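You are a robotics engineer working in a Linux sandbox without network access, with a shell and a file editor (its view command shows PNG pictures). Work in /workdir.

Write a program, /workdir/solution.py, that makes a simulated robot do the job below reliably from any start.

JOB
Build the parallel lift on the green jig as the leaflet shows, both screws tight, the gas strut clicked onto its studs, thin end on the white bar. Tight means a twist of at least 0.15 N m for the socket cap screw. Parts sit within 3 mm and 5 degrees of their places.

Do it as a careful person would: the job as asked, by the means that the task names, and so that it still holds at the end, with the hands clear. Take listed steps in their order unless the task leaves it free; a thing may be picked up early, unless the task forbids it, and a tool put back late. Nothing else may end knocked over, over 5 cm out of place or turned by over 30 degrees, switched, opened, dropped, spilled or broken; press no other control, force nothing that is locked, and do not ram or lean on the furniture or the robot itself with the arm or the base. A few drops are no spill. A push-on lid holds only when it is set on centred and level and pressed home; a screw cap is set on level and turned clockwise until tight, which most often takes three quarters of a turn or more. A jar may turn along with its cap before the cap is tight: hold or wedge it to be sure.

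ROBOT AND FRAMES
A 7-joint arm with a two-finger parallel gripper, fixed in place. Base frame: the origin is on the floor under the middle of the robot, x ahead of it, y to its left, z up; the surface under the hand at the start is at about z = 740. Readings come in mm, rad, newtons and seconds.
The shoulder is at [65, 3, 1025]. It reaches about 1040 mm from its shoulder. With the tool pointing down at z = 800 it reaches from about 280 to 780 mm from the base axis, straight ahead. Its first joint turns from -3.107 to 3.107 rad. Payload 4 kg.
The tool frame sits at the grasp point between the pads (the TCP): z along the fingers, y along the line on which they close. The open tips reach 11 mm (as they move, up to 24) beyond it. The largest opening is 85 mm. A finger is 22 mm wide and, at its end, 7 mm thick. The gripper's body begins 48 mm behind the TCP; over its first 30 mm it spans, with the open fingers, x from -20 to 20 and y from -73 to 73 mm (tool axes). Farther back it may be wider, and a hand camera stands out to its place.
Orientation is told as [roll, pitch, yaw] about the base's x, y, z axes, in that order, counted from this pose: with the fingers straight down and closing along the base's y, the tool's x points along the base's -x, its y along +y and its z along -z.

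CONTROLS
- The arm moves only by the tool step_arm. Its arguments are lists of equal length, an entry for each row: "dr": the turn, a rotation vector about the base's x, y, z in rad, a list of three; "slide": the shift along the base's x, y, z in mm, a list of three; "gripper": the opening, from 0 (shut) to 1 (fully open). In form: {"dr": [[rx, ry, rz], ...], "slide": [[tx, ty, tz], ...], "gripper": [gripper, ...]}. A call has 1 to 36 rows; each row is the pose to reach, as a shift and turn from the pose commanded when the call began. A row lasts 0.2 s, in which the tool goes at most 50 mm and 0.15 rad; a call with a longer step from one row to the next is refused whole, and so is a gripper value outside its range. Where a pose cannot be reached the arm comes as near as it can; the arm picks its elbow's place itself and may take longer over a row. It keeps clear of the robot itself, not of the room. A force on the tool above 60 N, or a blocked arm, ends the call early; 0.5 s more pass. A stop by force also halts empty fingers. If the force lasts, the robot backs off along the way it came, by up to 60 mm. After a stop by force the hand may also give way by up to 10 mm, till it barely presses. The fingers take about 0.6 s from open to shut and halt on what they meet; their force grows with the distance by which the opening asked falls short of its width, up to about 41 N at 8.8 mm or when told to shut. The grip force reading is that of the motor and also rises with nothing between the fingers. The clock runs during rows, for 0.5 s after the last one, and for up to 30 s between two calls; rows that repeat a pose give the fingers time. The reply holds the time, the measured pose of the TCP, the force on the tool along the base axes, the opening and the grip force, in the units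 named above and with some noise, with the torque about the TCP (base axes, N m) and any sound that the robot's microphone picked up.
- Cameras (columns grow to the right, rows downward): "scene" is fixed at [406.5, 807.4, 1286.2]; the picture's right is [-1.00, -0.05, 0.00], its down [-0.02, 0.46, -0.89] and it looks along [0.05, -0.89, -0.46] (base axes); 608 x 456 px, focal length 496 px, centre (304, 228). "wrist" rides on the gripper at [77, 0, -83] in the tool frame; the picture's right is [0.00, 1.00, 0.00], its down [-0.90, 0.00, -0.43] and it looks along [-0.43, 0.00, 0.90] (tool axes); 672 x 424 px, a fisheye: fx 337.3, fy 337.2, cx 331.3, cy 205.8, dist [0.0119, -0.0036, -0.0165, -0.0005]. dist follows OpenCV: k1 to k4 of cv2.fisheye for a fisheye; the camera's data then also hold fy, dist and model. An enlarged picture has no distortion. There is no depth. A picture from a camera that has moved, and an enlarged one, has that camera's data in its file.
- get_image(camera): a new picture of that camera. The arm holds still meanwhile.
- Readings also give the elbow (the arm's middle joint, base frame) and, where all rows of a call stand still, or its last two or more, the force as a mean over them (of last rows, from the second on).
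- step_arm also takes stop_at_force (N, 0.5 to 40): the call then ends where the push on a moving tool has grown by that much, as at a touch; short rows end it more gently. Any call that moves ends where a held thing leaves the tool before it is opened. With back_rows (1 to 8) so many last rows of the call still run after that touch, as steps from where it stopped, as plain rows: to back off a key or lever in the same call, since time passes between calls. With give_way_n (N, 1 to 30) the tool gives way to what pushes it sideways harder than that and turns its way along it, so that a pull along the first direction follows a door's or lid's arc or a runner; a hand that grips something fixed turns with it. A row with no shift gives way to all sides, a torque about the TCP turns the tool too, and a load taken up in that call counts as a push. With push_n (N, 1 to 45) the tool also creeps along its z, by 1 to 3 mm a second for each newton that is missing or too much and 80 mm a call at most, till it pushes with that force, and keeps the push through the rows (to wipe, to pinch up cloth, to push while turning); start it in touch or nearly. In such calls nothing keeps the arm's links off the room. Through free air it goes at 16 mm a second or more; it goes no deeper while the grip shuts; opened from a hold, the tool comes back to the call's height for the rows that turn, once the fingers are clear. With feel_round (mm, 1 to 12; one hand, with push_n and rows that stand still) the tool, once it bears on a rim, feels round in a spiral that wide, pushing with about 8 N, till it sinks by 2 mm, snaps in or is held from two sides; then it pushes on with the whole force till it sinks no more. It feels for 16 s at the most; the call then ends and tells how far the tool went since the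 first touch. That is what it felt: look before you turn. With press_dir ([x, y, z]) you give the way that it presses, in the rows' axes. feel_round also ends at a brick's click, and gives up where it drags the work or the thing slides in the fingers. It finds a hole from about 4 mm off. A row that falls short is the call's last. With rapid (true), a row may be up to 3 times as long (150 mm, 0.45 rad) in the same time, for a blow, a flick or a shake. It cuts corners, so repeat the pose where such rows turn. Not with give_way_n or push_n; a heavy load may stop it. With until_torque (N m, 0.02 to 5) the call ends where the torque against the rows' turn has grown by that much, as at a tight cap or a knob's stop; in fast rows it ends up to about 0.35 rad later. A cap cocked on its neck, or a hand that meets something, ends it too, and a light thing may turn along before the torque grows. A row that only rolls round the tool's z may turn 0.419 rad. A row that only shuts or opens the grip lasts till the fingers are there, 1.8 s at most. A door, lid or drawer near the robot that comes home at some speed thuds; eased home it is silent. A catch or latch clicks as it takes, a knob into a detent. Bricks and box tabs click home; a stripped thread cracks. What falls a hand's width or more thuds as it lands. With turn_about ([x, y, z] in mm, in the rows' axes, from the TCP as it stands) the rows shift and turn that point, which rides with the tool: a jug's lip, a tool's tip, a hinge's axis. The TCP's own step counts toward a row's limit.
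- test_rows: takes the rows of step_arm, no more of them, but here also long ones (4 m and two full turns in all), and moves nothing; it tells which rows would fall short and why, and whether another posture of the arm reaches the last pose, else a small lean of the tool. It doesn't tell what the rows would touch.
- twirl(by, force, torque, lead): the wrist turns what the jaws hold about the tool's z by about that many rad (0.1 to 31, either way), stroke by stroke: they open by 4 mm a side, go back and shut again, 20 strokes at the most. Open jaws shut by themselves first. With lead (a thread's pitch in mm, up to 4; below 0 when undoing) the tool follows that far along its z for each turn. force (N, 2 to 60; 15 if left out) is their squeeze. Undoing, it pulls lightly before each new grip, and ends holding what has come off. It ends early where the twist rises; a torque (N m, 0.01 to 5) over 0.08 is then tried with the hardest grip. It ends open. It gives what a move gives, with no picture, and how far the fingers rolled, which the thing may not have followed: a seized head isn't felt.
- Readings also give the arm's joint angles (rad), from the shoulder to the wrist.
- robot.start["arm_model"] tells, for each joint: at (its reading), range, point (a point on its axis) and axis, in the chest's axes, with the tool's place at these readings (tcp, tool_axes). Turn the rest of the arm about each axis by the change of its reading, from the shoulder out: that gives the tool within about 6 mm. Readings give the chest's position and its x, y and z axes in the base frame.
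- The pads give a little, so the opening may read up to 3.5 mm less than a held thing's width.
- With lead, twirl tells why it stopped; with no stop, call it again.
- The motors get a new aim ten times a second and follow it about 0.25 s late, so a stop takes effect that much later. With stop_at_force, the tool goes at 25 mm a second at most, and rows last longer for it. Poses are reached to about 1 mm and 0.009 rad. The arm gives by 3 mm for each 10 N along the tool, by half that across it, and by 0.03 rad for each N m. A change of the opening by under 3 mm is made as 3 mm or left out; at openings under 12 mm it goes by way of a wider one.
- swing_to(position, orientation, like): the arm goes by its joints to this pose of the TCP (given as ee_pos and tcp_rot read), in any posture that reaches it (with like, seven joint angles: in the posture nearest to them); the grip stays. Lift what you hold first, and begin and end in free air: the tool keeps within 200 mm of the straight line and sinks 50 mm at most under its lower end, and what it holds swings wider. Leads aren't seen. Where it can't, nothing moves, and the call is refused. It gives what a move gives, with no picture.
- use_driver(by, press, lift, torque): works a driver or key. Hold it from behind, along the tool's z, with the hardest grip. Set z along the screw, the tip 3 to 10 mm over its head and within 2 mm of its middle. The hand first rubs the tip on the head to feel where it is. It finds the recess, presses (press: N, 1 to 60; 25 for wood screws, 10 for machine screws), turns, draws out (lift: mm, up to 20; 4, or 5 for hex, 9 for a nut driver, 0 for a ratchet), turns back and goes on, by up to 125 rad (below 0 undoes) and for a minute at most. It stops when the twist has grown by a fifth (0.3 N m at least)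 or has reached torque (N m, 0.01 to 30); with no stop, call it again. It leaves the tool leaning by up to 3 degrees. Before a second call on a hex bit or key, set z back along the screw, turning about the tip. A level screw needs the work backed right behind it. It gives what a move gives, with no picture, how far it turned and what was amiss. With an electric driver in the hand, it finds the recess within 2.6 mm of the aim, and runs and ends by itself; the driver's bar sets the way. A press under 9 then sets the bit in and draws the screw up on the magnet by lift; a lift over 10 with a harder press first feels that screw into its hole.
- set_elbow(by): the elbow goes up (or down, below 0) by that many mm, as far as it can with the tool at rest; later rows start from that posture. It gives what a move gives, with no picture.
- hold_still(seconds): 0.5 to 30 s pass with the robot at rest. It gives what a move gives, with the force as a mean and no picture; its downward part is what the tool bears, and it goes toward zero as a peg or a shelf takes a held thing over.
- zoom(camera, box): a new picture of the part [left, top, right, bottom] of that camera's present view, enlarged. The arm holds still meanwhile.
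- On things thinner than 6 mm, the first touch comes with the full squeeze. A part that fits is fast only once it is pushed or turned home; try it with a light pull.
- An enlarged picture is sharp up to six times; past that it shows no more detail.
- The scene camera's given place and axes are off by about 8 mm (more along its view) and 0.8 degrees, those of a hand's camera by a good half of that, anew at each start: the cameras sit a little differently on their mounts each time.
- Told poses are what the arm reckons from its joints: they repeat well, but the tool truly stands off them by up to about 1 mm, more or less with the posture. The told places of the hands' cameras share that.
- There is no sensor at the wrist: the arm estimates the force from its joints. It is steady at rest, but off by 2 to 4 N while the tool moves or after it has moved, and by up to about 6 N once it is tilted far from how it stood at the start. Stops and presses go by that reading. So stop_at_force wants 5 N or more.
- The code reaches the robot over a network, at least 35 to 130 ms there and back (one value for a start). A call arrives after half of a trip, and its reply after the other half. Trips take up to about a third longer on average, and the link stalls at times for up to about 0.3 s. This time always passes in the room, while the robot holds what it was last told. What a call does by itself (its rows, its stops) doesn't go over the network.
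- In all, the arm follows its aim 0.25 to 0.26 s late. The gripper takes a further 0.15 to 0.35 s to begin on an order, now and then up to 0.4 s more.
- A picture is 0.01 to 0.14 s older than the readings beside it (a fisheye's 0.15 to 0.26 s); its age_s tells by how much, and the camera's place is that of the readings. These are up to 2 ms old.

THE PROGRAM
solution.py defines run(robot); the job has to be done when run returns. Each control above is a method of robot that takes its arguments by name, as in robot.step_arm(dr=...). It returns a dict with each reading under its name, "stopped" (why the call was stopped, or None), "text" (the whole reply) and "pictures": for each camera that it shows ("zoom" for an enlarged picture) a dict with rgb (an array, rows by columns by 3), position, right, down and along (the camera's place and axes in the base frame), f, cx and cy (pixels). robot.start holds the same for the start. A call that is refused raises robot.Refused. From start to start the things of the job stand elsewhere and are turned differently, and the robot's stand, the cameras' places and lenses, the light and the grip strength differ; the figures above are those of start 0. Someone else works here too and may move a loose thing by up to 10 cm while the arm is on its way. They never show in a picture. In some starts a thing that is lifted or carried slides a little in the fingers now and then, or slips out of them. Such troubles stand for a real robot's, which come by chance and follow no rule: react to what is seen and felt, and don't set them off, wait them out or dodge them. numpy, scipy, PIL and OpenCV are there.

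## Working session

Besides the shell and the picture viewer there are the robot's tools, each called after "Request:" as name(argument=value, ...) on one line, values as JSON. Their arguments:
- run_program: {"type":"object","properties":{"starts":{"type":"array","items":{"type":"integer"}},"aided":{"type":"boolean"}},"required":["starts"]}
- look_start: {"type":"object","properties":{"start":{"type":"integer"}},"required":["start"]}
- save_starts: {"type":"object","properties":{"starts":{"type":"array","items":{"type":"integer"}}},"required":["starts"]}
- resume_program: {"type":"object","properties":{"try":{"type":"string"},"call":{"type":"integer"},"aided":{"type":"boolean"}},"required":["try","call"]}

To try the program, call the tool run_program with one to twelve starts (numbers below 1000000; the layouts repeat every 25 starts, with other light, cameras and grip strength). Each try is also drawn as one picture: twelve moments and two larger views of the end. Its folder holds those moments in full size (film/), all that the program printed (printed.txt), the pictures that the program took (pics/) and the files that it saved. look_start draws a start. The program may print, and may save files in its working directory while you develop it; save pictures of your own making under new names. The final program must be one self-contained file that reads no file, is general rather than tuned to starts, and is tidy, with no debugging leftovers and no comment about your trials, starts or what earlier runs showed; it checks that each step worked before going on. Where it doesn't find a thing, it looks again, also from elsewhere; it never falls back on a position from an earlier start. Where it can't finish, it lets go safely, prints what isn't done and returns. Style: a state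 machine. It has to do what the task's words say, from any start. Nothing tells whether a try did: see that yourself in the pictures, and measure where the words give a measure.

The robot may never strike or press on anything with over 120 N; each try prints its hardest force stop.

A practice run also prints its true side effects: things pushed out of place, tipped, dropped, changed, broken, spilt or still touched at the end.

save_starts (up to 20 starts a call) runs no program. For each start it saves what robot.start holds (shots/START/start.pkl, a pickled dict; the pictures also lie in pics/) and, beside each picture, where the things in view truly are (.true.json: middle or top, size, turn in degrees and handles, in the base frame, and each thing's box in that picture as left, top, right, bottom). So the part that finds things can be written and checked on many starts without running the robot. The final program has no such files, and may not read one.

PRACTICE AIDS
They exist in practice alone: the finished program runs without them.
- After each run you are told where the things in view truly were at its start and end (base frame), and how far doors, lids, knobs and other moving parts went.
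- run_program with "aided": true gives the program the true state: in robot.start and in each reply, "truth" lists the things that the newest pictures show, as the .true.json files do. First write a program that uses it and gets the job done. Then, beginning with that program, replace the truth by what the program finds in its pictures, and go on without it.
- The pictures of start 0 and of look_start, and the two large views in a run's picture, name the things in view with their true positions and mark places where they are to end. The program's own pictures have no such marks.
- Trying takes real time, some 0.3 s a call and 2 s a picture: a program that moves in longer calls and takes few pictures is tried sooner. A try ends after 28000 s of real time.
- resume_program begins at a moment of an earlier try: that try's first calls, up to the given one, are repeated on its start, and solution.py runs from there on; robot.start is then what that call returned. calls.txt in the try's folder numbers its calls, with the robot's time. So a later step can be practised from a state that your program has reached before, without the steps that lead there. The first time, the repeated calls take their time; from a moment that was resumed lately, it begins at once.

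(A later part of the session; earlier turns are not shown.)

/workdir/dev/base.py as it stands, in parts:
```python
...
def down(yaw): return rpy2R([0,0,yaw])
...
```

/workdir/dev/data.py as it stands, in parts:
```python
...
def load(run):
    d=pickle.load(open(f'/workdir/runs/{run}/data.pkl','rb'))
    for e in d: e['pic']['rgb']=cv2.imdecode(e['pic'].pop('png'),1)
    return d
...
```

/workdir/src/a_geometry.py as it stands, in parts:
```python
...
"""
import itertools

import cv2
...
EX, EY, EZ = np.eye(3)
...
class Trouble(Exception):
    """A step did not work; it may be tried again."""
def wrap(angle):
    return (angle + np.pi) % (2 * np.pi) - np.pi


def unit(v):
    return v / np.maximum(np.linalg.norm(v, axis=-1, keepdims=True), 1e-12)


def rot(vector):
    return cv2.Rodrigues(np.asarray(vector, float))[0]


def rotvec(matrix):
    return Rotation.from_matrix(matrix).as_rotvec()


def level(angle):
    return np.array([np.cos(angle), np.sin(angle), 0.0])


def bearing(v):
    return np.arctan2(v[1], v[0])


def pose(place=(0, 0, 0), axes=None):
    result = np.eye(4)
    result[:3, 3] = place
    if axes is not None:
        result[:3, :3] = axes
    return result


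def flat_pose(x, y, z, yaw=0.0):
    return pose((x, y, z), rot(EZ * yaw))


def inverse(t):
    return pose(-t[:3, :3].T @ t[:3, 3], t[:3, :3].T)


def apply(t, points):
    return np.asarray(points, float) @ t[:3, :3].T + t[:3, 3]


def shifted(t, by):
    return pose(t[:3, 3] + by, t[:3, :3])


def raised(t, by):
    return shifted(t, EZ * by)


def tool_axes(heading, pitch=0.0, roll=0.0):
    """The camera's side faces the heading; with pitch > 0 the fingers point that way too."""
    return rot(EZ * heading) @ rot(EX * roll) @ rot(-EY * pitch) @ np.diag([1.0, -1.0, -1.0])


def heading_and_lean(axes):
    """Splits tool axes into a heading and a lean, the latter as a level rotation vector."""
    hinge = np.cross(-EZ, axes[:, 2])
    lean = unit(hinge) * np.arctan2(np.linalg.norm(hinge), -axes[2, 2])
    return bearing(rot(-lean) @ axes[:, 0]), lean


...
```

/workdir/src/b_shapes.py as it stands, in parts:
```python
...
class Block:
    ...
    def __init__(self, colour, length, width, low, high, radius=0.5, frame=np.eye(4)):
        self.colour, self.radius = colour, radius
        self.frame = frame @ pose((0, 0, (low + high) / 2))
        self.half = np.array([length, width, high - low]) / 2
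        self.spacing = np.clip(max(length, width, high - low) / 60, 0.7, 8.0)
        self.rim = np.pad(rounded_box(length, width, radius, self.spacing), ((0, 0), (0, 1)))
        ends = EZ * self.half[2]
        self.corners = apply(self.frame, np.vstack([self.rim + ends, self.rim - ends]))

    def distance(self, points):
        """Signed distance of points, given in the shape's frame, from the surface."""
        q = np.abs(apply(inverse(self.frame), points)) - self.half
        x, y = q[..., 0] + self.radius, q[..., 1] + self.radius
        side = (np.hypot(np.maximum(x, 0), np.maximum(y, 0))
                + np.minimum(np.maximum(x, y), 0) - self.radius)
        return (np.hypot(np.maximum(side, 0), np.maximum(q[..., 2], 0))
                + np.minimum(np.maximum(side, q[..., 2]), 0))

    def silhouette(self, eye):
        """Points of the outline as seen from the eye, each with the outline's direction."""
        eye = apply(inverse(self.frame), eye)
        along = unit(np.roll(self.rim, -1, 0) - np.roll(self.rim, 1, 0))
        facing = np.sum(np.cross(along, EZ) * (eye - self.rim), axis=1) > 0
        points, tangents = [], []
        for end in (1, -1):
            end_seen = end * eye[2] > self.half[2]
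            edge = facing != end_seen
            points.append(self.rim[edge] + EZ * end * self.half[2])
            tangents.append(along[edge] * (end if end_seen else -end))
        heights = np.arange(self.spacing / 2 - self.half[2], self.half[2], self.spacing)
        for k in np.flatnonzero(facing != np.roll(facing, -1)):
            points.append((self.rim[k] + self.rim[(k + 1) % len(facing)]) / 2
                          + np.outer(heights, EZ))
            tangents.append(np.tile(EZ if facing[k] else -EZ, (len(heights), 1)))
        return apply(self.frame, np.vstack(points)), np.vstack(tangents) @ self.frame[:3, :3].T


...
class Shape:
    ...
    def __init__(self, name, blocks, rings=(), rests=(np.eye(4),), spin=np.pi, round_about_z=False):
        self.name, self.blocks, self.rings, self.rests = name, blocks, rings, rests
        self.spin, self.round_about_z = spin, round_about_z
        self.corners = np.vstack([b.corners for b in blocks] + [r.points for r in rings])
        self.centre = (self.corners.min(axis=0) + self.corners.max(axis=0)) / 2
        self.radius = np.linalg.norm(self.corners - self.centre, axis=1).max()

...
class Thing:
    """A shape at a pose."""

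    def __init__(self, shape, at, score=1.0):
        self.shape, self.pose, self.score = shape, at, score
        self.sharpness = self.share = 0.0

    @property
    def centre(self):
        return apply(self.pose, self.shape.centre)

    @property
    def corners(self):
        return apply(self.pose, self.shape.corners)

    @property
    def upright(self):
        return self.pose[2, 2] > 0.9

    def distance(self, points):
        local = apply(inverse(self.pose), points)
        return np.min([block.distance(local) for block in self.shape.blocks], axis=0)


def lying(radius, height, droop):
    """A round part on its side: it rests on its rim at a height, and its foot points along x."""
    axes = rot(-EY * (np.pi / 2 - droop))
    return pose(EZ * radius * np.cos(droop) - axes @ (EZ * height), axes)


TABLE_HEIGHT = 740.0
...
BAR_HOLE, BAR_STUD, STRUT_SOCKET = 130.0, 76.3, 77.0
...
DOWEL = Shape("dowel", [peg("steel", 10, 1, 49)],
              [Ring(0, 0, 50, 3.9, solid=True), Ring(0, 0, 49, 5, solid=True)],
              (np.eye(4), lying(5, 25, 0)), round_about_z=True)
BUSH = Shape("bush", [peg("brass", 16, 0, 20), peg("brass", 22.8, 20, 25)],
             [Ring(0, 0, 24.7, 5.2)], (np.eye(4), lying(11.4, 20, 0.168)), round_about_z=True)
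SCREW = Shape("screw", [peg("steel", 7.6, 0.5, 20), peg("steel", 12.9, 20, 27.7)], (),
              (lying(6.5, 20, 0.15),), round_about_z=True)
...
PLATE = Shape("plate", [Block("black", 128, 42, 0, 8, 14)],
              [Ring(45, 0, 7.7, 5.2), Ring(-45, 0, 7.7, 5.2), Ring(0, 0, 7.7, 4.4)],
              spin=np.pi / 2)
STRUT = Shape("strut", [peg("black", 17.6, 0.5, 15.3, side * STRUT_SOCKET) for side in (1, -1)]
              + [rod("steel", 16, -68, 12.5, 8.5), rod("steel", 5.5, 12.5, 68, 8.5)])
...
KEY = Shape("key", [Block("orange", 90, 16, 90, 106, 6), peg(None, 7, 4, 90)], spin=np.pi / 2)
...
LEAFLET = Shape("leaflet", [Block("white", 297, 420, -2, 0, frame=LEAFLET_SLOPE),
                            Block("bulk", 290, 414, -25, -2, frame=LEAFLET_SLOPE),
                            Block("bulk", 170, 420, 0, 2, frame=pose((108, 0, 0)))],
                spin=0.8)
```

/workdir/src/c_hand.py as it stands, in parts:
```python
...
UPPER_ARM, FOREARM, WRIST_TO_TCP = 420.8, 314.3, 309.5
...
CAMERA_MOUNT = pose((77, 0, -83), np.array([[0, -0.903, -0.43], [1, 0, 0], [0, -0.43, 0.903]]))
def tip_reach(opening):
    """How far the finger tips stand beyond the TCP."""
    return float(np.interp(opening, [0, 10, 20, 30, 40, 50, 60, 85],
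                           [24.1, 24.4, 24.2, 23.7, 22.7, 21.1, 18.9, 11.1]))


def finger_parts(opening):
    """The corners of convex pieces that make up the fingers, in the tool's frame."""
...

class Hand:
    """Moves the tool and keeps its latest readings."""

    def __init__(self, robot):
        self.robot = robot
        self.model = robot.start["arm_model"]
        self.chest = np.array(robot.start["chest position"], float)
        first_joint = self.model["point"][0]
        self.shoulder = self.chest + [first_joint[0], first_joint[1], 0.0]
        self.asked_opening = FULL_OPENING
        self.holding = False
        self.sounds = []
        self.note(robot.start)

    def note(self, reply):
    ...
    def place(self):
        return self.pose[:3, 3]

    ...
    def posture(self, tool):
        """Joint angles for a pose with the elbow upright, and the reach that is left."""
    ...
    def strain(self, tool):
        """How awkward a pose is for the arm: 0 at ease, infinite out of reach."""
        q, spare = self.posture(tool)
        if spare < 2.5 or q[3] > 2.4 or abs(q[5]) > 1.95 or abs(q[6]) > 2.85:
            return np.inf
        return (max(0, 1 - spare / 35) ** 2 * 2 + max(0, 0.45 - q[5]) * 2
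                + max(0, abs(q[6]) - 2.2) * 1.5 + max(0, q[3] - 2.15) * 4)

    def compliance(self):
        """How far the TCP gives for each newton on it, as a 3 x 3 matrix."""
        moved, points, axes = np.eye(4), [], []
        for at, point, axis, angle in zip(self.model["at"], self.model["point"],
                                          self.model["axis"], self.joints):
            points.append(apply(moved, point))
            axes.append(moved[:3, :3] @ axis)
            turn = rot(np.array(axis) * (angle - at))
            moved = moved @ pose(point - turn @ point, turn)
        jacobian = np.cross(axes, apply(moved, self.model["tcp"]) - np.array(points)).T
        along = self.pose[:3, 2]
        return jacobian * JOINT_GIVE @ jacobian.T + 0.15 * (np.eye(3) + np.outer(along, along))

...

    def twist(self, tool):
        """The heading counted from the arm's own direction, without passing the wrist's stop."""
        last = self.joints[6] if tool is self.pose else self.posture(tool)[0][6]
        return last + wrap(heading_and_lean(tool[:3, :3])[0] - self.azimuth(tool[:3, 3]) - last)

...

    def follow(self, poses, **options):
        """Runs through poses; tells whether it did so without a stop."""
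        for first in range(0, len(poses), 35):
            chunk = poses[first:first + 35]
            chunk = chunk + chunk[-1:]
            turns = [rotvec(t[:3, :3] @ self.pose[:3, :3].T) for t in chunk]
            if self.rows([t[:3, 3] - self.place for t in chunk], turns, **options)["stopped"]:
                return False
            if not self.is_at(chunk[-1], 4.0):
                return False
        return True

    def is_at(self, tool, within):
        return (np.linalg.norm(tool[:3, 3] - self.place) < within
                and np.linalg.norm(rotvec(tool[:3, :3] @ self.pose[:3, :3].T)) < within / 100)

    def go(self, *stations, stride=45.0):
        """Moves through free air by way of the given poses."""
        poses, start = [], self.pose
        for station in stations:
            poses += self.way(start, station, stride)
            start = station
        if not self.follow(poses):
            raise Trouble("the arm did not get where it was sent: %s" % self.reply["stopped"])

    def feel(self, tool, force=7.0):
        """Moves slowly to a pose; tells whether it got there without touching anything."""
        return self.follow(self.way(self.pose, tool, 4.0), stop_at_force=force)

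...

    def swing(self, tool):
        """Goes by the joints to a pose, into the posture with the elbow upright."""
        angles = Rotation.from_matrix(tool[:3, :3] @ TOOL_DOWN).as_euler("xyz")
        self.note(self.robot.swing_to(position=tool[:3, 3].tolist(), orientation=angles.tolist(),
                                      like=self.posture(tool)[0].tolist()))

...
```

```bash
cd /workdir; python3 - <<'E'
s=open('src/a_geometry.py').read()
s=s.replace("import itertools\n","import functools\nimport itertools\n")
s+='''

def segment(start, end, spacing):
    return np.linspace(start, end, int(np.linalg.norm(np.subtract(end, start)) / spacing) + 2)


def angle_between(a, b):
    """The angle by which two poses are turned against each other."""
    return np.arccos(np.clip((np.trace(a[:3, :3].T @ b[:3, :3]) - 1) / 2, -1, 1))
'''
open('src/a_geometry.py','w').write(s)

s=open('src/b_shapes.py').read()
s=s.replace('''        self.corners = apply(self.frame, np.vstack([self.rim + ends, self.rim - ends]))
''','''        self.corners = apply(self.frame, np.vstack([self.rim + ends, self.rim - ends]))
        self.shell = apply(self.frame, np.vstack([self.rim[::3] + z for z in segment(-ends, ends, 12)]))
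        self.to_local = inverse(self.frame)
''').replace("q = np.abs(apply(inverse(self.frame), points))","q = np.abs(apply(self.to_local, points))").replace("eye = apply(inverse(self.frame), eye)","eye = apply(self.to_local, eye)")
s=s.replace('''        self.radius = np.linalg.norm(self.corners''','''        self.half = np.ptp(self.corners, axis=0) / 2
        self.radius = np.linalg.norm(self.corners''')
s=s.replace('''    @property
    def upright(self):''','''    @property
    def shell(self):
        return apply(self.pose, np.vstack([block.shell for block in self.shape.blocks]))

    @property
    def upright(self):''')
s=s.replace('''        return np.min([block.distance(local) for block in self.shape.blocks], axis=0)
''','''        return np.min([block.distance(local) for block in self.shape.blocks], axis=0)

    def gap(self, points, radii, most):
        """The least gap between the thing and some balls, if it is under most."""
        outside = np.abs(apply(inverse(self.pose), points) - self.shape.centre) - self.shape.half
        near = outside.max(axis=1) - radii < most
        return min(most, (self.distance(points[near]) - radii[near]).min()) if near.any() else most
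''')
open('src/b_shapes.py','w').write(s)

s=open('src/c_hand.py').read()
s=s.replace('''

class Hand:''','''

@functools.lru_cache(maxsize=None)
def gripper_balls(opening):
    """Centres and radii of balls that cover the fingers, the hand, its camera and the wrist."""
    skin = []
    for part, spacing in zip(finger_parts(opening), (4, 4, 8, 8, 9, 9)):
        front, back = part[::2], part[1::2]
        rim = np.vstack([segment(a, b, spacing)[:-1] for a, b in zip(front, np.roll(front, 1, 0))])
        skin += [rim + shift for shift in segment(np.zeros(3), back[0] - front[0], spacing)]
    bulk = ([(x, y, -64, 17) for x in (-6, 6) for y in (-18, 0, 18)]
            + [(0, 0, -z, 46) for z in (108, 135)] + [(0, 0, -z, 54) for z in range(170, 380, 35)]
            + [(x, y, z, 19) for x in (70, 94) for y in (-9, 9) for z in (-88, -110)]
            + [(-48, 0, z, 19) for z in (-90, -115)] + [(55, y, -160, 36) for y in (-22, 22)])
    balls = np.vstack([np.pad(np.vstack(skin), ((0, 0), (0, 1))), bulk])
    return balls[:, :3], balls[:, 3]


def fisheye_pixels(camera, lens, points):
    """Where points lie in the wrist camera's whole picture."""
    p = apply(inverse(camera), points)
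    off_axis = np.arctan2(np.linalg.norm(p[:, :2], axis=1), p[:, 2])
    return [lens["cx"], lens["cy"]] + lens["f"] * off_axis[:, None] * unit(p[:, :2])


class Hand:''')
s=s.replace('''        self.holding = False
''','')
s=s.replace("or abs(q[6]) > 2.85:","or abs(q[6]) > 2.85 or q[1] < -0.1:").replace("+ max(0, q[3] - 2.15) * 4)","+ max(0, q[3] - 2.15) * 4\n                + max(0, 0.1 - q[1]) * 5 + 0.12 * abs(q[6]))")
s=s.replace("q[3] > 2.4 ","q[3] > 2.48 ")
s=s.replace('''    def compliance(self):''','''    def balls(self, tool, opening):
        """Balls that cover the hand and the forearm at a pose."""
        centres, radii = gripper_balls(round(opening))
        q = self.posture(tool)[0]
        elbow = self.shoulder + UPPER_ARM * (level(q[0]) * np.sin(q[1]) + EZ * np.cos(q[1]))
        forearm = np.linspace(apply(tool, -EZ * WRIST_TO_TCP), elbow, 8)
        return np.vstack([apply(tool, centres), forearm]), np.r_[radii, [60] * 8]

    def compliance(self):''')
a=s.index("    def twist(self"); b=s.index("    def follow(")
s=s[:a]+'''    def polar(self, tool):
        """A pose as radius, azimuth, height, twist and lean, the last two from the arm's plane."""
        azimuth = self.azimuth(tool[:3, 3])
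        heading, lean = heading_and_lean(rot(-EZ * azimuth) @ tool[:3, :3])
        wrist = self.joints[6] if tool is self.pose else self.posture(tool)[0][6]
        return np.array([np.linalg.norm((tool[:3, 3] - self.shoulder)[:2]), azimuth, tool[2, 3],
                         wrist + wrap(heading - wrist), lean[0], lean[1]])

    def way(self, start, end, stride=45.0):
        """Poses from start to end round the shoulder, a row's step apart."""
        first = self.polar(start)
        change = self.polar(end) - first
        length = np.linalg.norm(change[:3] * [1, first[0] + max(change[0], 0), 1])
        turn = abs(change[1] + change[3]) + np.linalg.norm(change[4:]) + abs(change[1]) / 2
        count = int(max(length / stride, turn / 0.135)) + 1
        poses = []
        for radius, azimuth, height, twist, *lean in first + np.outer(np.arange(1, count + 1) / count, change):
            poses.append(pose(self.shoulder * [1, 1, 0] + radius * level(azimuth) + EZ * height,
                              rot(EZ * azimuth) @ rot([*lean, 0]) @ tool_axes(twist)))
        return poses

    def route(self, *stations, stride=45.0):
        return [step for start, end in zip((self.pose,) + stations, stations)
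                for step in self.way(start, end, stride)]

'''+s[b:]
a=s.index("    def go(self"); b=s.index("    def feel(")
s=s[:a]+'''    def go(self, *stations, stride=45.0):
        """Moves through free air by way of the given poses."""
        if not self.follow(self.route(*stations, stride=stride)):
            raise Trouble("the arm did not get where it was sent (%s)" % self.reply["stopped"])

'''+s[b:]
s=s.replace('''        return (np.linalg.norm(tool[:3, 3] - self.place) < within
                and np.linalg.norm(rotvec(tool[:3, :3] @ self.pose[:3, :3].T)) < within / 100)''','''        return (np.linalg.norm(tool[:3, 3] - self.place) < within
                and angle_between(tool, self.pose) < within / 100)''')
s=s.replace('''    def swing(self, tool):''','''    def raise_elbow(self):
        if abs(self.joints[2]) > 0.3:
            self.note(self.robot.set_elbow(by=200))

    def swing(self, tool):''')
open('src/c_hand.py','w').write(s)
E
cat > src/e_planner.py <<'E'


# ---------------------------------------------------------------------------------------
# Planning grasps and ways
# ---------------------------------------------------------------------------------------

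PAD_HALF = 11.0
LEAST_GAP = 0.6
ROOMY = 7.0


class Grasp:
    """A tool pose in the frame of a thing; one that drags cannot lift it."""

    def __init__(self, tool, width, cost, drags):
        self.tool, self.width, self.cost, self.drags = tool, width, cost, drags


def pinches(rest, points, width, depths, pitches, rolls=(0,), headings=(0, np.pi), drags=False):
    """Grasps of a resting thing at points, the pads reaching down past them by a depth.

    Points and depths that come earlier in their lists are preferred.
    """
    found = []
    pitches = sorted({side * pitch for pitch in pitches for side in (1, -1)})
    for (i, point), (k, depth), pitch, roll, heading in itertools.product(
            enumerate(points), enumerate(depths), pitches, rolls, headings):
        depth = (depth - (width / 2 + 10) * abs(np.sin(roll))) / np.cos(roll)
        sine, cosine = abs(np.sin(pitch)), np.cos(pitch)
        aside = max(0, PAD_HALF - depth / (sine + cosine)) * min(1, abs(pitch) / 0.7)
        bite = (depth - (PAD_HALF - aside) * sine) / cosine
        if bite > 2:
            axes = tool_axes(heading, pitch, roll)
            on_pad = np.array([-np.sign(pitch) * aside, 0, tip_reach(width) - bite])
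            tool = inverse(rest) @ pose(apply(rest, point) - axes @ on_pad, axes)
            cost = 0.2 * i + 0.5 * k + 1.2 * abs(pitch) + 3 * abs(roll) + 0.3 * (pitch < 0)
            found.append(Grasp(tool, width, cost, drags))
    return sorted(found, key=lambda grasp: grasp.cost)


@functools.lru_cache(maxsize=None)
def grasps_of(shape, upright):
    flat, side = shape.rests[0], shape.rests[-1]
    if shape is DOWEL and upright:
        return pinches(flat, [EZ * 38], 10, [12], (0, 0.2, 0.4, 0.6), headings=[0])
    if shape is DOWEL:
        return pinches(side, [EZ * 33, EZ * 25], 10, [4.2], (0, 0.3, 0.7, 0.85))
    if shape is BUSH and upright:
        return pinches(flat, [EZ * 22.5], 22.8, [5.5, 9], (0, 0.2, 0.4, 0.6, 0.8), headings=[0])
    if shape is BUSH:
        return pinches(side, [EZ * 22.5], 22.8, [9.5], (0, 0.3, 0.6, 0.75, 0.9))
    if shape is SCREW:
        return pinches(side, [EZ * 25], 13, [6.0], (0, 0.25, 0.5, 0.75, 0.84, 0.95), (0, 0.15, -0.15))
    if shape is PLATE:
        return pinches(flat, [(x, 0, 4) for x in (0, 12, -12, 30, -30, 44, -44)], 42, [6.5, 3.2],
                       (0, 0.15, 0.3, 0.45, 0.6, 0.75, 0.9, 1.05))
    if shape is STRUT:
        return (pinches(flat, [(x, 0, 8.5) for x in (-20, -8, -34, 2, -48)], 17, [7.4],
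                        (0, 0.2, 0.4, 0.6, 0.8, 1.0), (0, 0.22, -0.22))
                + pinches(flat, [(x, 0, 8) for x in (-STRUT_SOCKET, STRUT_SOCKET)], 17.6, [6.5],
                          (0.5, 0.75, 1.0, 1.15), headings=np.arange(16) * np.pi / 8, drags=True))
    return pinches(flat, [(x, 0, 12) for x in (0, 12, -12, 26, -26)], 28, [9, 3.2], (0, 0.2, 0.4, 0.6))


def likenesses(shape, at):
    """The poses in which a shape looks just as it does at this one."""
    if shape.round_about_z and at[2, 2] > 0.9:
        return [at @ flat_pose(0, 0, 0, k * np.pi / 8) for k in range(16)]
    if shape is DOWEL:
        return [at, at @ pose(EZ * 50, rot(EX * np.pi))]
    return [at, at @ flat_pose(0, 0, 0, np.pi)] if shape.spin < np.pi else [at]


class Stance:
    """How the hand stands at one end of a move: the thing's pose, and the opening there."""

    def __init__(self, cost=np.inf, at=None, opening=None):
        self.cost, self.at, self.opening = cost, at, opening


class Move:
    """A way to take a thing from one stance to another; final if that is its place."""

    def __init__(self, thing, grasp, source, target, final):
        self.thing, self.grasp, self.final = thing, grasp, final
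        self.source, self.target = source, target
        self.cost = grasp.cost + source.cost + target.cost


def cheapest(options):
    options = [option for option in options if option and np.isfinite(option.cost)]
    return min(options, key=lambda option: option.cost, default=None)


class Planner:
    """Chooses grasps and ways that the arm reaches and that keep clear of the known things."""

    def __init__(self, hand):
        self.hand = hand
        self.things = []
        self.floor = TABLE_HEIGHT
        self.table = None

    def others(self, thing):
        return [other for other in self.things if other is not thing]

    def gap(self, balls, things, most=ROOMY):
        for thing in things:
            most = thing.gap(*balls, most)
        return most

    def stance(self, shape, at, grasp, things):
        """The cost of holding a thing at a pose and of opening the fingers there."""
        tool = at @ grasp.tool
        strain = self.hand.strain(tool) + min(self.hand.strain(raised(tool, 45)), 1e9) / 2
        if strain > 50 or tool[2, 2] > -0.35:
            return Stance()
        shut = self.gap(self.hand.balls(tool, grasp.width), things)
        best = Stance()
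        for play in (7, 4.5, 2.5) if shut >= LEAST_GAP else ():
            opening = grasp.width + 2 * play
            centres, radii = balls = self.hand.balls(tool, opening)
            gap = min(shut, self.gap(balls, things))
            if (gap >= LEAST_GAP and (centres[:, 2] - radii).min() > self.floor + 0.2
                    and self.gap(balls, [Thing(shape, at)]) > (-3 if grasp.drags else 1.5)):
                cost = strain + 2.5 * (1 - gap / ROOMY) ** 2 + 0.15 * (7 - play)
                best = cheapest([best, Stance(cost, at, opening)])
                if gap > 4.5:
                    break
        return best

    def best_stance(self, shape, poses, grasp, things):
        best = Stance()
        strains = [self.hand.strain(at @ grasp.tool) for at in poses]
        for k in np.argsort(strains):
            if strains[k] < best.cost:
                best = cheapest([best, self.stance(shape, poses[k], grasp, things)]) or best
        return best

    def sources(self, thing, things, drags=False):
        """Each grasp by which a thing can be taken where it lies, with its stance."""
        poses = likenesses(thing.shape, thing.pose)
        for grasp in grasps_of(thing.shape, bool(thing.upright)):
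            if grasp.drags == drags:
                stance = self.best_stance(thing.shape, poses, grasp, things)
                if np.isfinite(stance.cost):
                    yield grasp, stance

    def direct(self, thing, slot, things, targets):
        """The best move of a thing straight to its place; targets remembers the stances there."""
        best = None
        for grasp in grasps_of(thing.shape, bool(thing.upright)):
            if grasp.drags or best and grasp.cost > best.cost:
                continue
            if grasp not in targets:
                targets[grasp] = Stance()
                for k, short in enumerate(slot.release_heights):
                    stance = self.best_stance(
                        thing.shape, likenesses(thing.shape, raised(slot.pose, short)), grasp, things)
                    stance.cost += 0.5 * k
                    targets[grasp] = cheapest([targets[grasp], stance]) or stance
            if grasp.cost + targets[grasp].cost < (best.cost if best else np.inf):
                source = self.best_stance(thing.shape, likenesses(thing.shape, thing.pose), grasp, things)
                best = cheapest([best, Move(thing, grasp, source, targets[grasp], True)])
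        return best

    def free_poses(self, thing, things):
        """Poses in which a thing could lie on the bare table, within easy reach."""
        rest = thing.shape.rests[0 if thing.upright else -1]
        spots = []
        for radius, azimuth in itertools.product(range(380, 741, 40), np.arange(-1.1, 1.11, 0.07)):
            spot = self.hand.shoulder * [1, 1, 0] + radius * level(azimuth) + EZ * (self.floor + 8)
            edge = cv2.pointPolygonTest(self.table, (spot[0], spot[1]), True)
            room = min(edge, self.gap((spot[None], np.zeros(1)), things, thing.shape.radius + 70))
            if room > min(thing.shape.radius, 60) + 15:
                spots.append((np.linalg.norm(spot - thing.centre) / 12 - room, tuple(spot)))
        chosen = []
        for _, spot in sorted(spots):
            if len(chosen) < 7 and all(np.linalg.norm(np.subtract(spot, c)) > 70 for c in chosen):
                chosen.append(spot)
        for spot, k in itertools.product(chosen, range(1 if thing.shape.round_about_z and thing.upright else 12)):
            at = flat_pose(0, 0, self.floor, k * np.pi / 6) @ rest
            laid = Thing(thing.shape, shifted(at, (spot - apply(at, thing.shape.centre)) * [1, 1, 0]))
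            if self.gap((laid.shell, np.zeros(len(laid.shell))), things, 15) >= 15:
                yield laid

    def staging(self, thing, slot, things, targets, grasps=None):
        """A move that lays a thing down elsewhere, so that it can go to its place from there."""
        grasps = grasps or sorted(self.sources(thing, things), key=lambda p: p[0].cost + p[1].cost)[:12]
        onward = []
        for laid in self.free_poses(thing, things) if grasps else ():
            move = self.direct(laid, slot, things, targets) if slot else None
            if move or not slot:
                onward.append(((move.cost if move else 0)
                               + np.linalg.norm(laid.centre - thing.centre) / 400, laid.pose))
        best = None
        for cost, at in sorted(onward, key=lambda option: option[0])[:30]:
            for grasp, source in grasps:
                if not best or cost + grasp.cost + source.cost < best.cost:
                    target = self.best_stance(thing.shape, likenesses(thing.shape, at), grasp, things)
                    target.cost += cost
                    best = cheapest([best, Move(thing, grasp, source, target, False)])
        return best

    def dragging(self, thing, things):
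        """A move that draws a thing nearer along the table, and turns it towards the arm."""
        moves = []
        grasps = sorted(self.sources(thing, things, drags=True), key=lambda p: p[0].cost + p[1].cost)
        azimuth = self.hand.azimuth(thing.centre)
        for (grasp, source), pull, aside, turn in itertools.product(
                grasps[:3], (60, 110, 160), (-0.6, 0, 0.6), (-0.5, 0, 0.5)):
            held_at = apply(source.at @ grasp.tool, EZ * 20)
            at = (pose(held_at - pull * level(azimuth + aside)) @ flat_pose(0, 0, 0, turn)
                  @ pose(-held_at) @ source.at)
            target = self.stance(thing.shape, at, grasp, things)
            if np.isfinite(target.cost) and self.is_free(
                    self.hand.way(source.at @ grasp.tool, at @ grasp.tool, 15), target.opening,
                    Thing(thing.shape, inverse(grasp.tool)), things, 4):
                centre = apply(at, thing.shape.centre)
                target.cost += (self.hand.polar(pose(centre))[0] / 30
                                + 3 * abs(np.sin(bearing(at[:3, 0]) - self.hand.azimuth(centre))))
                moves.append(Move(thing, grasp, source, target, False))
        return cheapest(moves)

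    def next_move(self, parts, slot):
        """The best move towards filling a slot with one of the parts."""
        targets = {part: {} for part in parts}
        move = cheapest(self.direct(part, slot, self.others(part), targets[part]) for part in parts)
        if move and move.cost < 5:
            return move
        staged = cheapest(self.staging(part, slot, self.others(part), targets[part]) for part in parts)
        if staged:
            staged.cost += 1
        return cheapest([move, staged]) or cheapest(self.dragging(p, self.others(p)) for p in parts)

    def is_free(self, poses, opening, load, things, margin):
        """Whether the arm reaches the poses, with the hand and its load clear of the things."""
        if any(np.isinf(self.hand.strain(tool)) for tool in poses):
            return False
        for tool in poses:
            centres, radii = self.hand.balls(tool, opening)
            if load:
                shell = apply(tool, load.shell)
                centres, radii = np.vstack([centres, shell]), np.r_[radii, np.zeros(len(shell))]
            if self.gap((centres, radii), things, margin) < margin:
                return False
        return True

    def lowest(self, tool, opening, load):
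        centres, radii = self.hand.balls(tool, opening)
        return min((centres[:, 2] - radii).min(), apply(tool, load.shell)[:, 2].min() if load else np.inf)

    def stations(self, end, opening, load):
        """Poses by way of which the tool gets to the end: up, across and down."""
        hand = self.hand
        if self.lowest(hand.pose, opening, load) > self.floor + 70 < self.lowest(end, opening, load):
            if self.is_free(hand.way(hand.pose, end, 25), opening, load, self.things, 12):
                return [end]
        for height, pull in sorted(itertools.product((76, 100, 130, 170, 220, 290), (0, 40, 100, 180, 280)),
                                   key=sum):
            ends = []
            for tool in (hand.pose, end):
                rise = max(0, self.floor + height - self.lowest(tool, opening, load))
                clear = max(0, min(rise, self.floor + 68 - self.lowest(tool, opening, load)))
                inward = min(pull, max(0, hand.polar(tool)[0] - 430))
                ends.append((raised(tool, clear if inward else rise),
                             shifted(tool, EZ * rise - inward * level(hand.azimuth(tool[:3, 3])))))
            high = [*ends[0], *ends[1][::-1]]
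            across = [step for a, b in zip(high, high[1:]) for step in hand.way(a, b, 25)]
            if self.is_free(across[1:-1], opening, load, self.things, 6):
                return [t for t, after in zip(high, high[1:] + [end]) if not np.allclose(t, after)] + [end]
        return None

    def vantages(self, points, axes, distance, opening, load, lens):
        """Poses from which the camera sees the points, the steepest and least changed first."""
        target = points.mean(axis=0)
        outward = np.cross(level(self.hand.azimuth(target)), EZ)
        options = []
        for lean, scale, slant, side in itertools.product(
                (0, 0.15, -0.15, 0.3, -0.3, 0.5, 0.75), (1, 0.85, 1.25), (0.08, 0.2, 0.32, 0.44, 0.54),
                (0, 0.2, -0.2, 0.4, -0.4)):
            leaning = rot(outward * lean) @ axes
            sight = leaning @ unit(np.array([-np.tan(slant), np.tan(side), 1]))
            tool = pose(target - scale * distance * sight - leaning @ CAMERA_MOUNT[:3, 3], leaning)
            cost = 3 * np.arccos(-sight[2]) + 4 * abs(lean) + abs(scale - 1) + self.hand.strain(tool) / 2
            options.append((cost, tool))
        for cost, tool in sorted(options, key=lambda option: option[0]):
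            if np.isinf(cost):
                return
            pixels = fisheye_pixels(tool @ CAMERA_MOUNT, lens, points)
            if pixels.min() < 22 or pixels[:, 0].max() > 640 or pixels[:, 1].max() > 255:
                continue
            rays = np.linspace(points, apply(tool, CAMERA_MOUNT[:3, 3]), 40)[5:].reshape(-1, 3)
            hiding = [t for t in self.things if t.shape in (KEY, LEAFLET)]
            hiding += [Thing(load.shape, tool @ load.pose)] if load else []
            if (self.gap((rays, np.zeros(len(rays))), hiding) > 3
                    and self.lowest(tool, opening, load) > self.floor + 30
                    and self.is_free([tool], opening, load, self.things, 9)):
                yield tool

    def poke(self, point, radius, opening):
        """The pose in which the finger tips lie on a level disc round a point."""
        options = []
        for k, pitch in itertools.product(range(-5, 6), (0, 0.1, 0.2, 0.3)):
            heading = self.hand.azimuth(point) + k * np.pi / 8
            axes = rot(np.cross(level(self.hand.azimuth(point)), EZ) * pitch) @ tool_axes(heading)
            tool = pose(point + EZ * radius * np.tan(pitch) - axes[:, 2] * tip_reach(opening), axes)
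            cost = self.hand.strain(tool) + self.hand.strain(raised(tool, 40)) / 2 + 4 * pitch + 0.1 * abs(k)
            if np.isfinite(cost):
                gap = self.gap(self.hand.balls(raised(tool, 4), opening), self.things, 3.5)
                options.append(Stance(cost + 3.5 - gap, tool))
        best = cheapest(options)
        if not best:
            raise Trouble("the finger tips cannot reach a place that has to be pressed")
        return best.at
E
```

```text
(no output)
```

```bash
cd /workdir; ls; wc -l src/*.py
```

```text
dev
mont.py
pics
runs
shots
solution.py
src
start0
  115 src/a_geometry.py
  172 src/b_shapes.py
  232 src/c_hand.py
  376 src/d_vision.py
  315 src/e_planner.py
 1210 total
```

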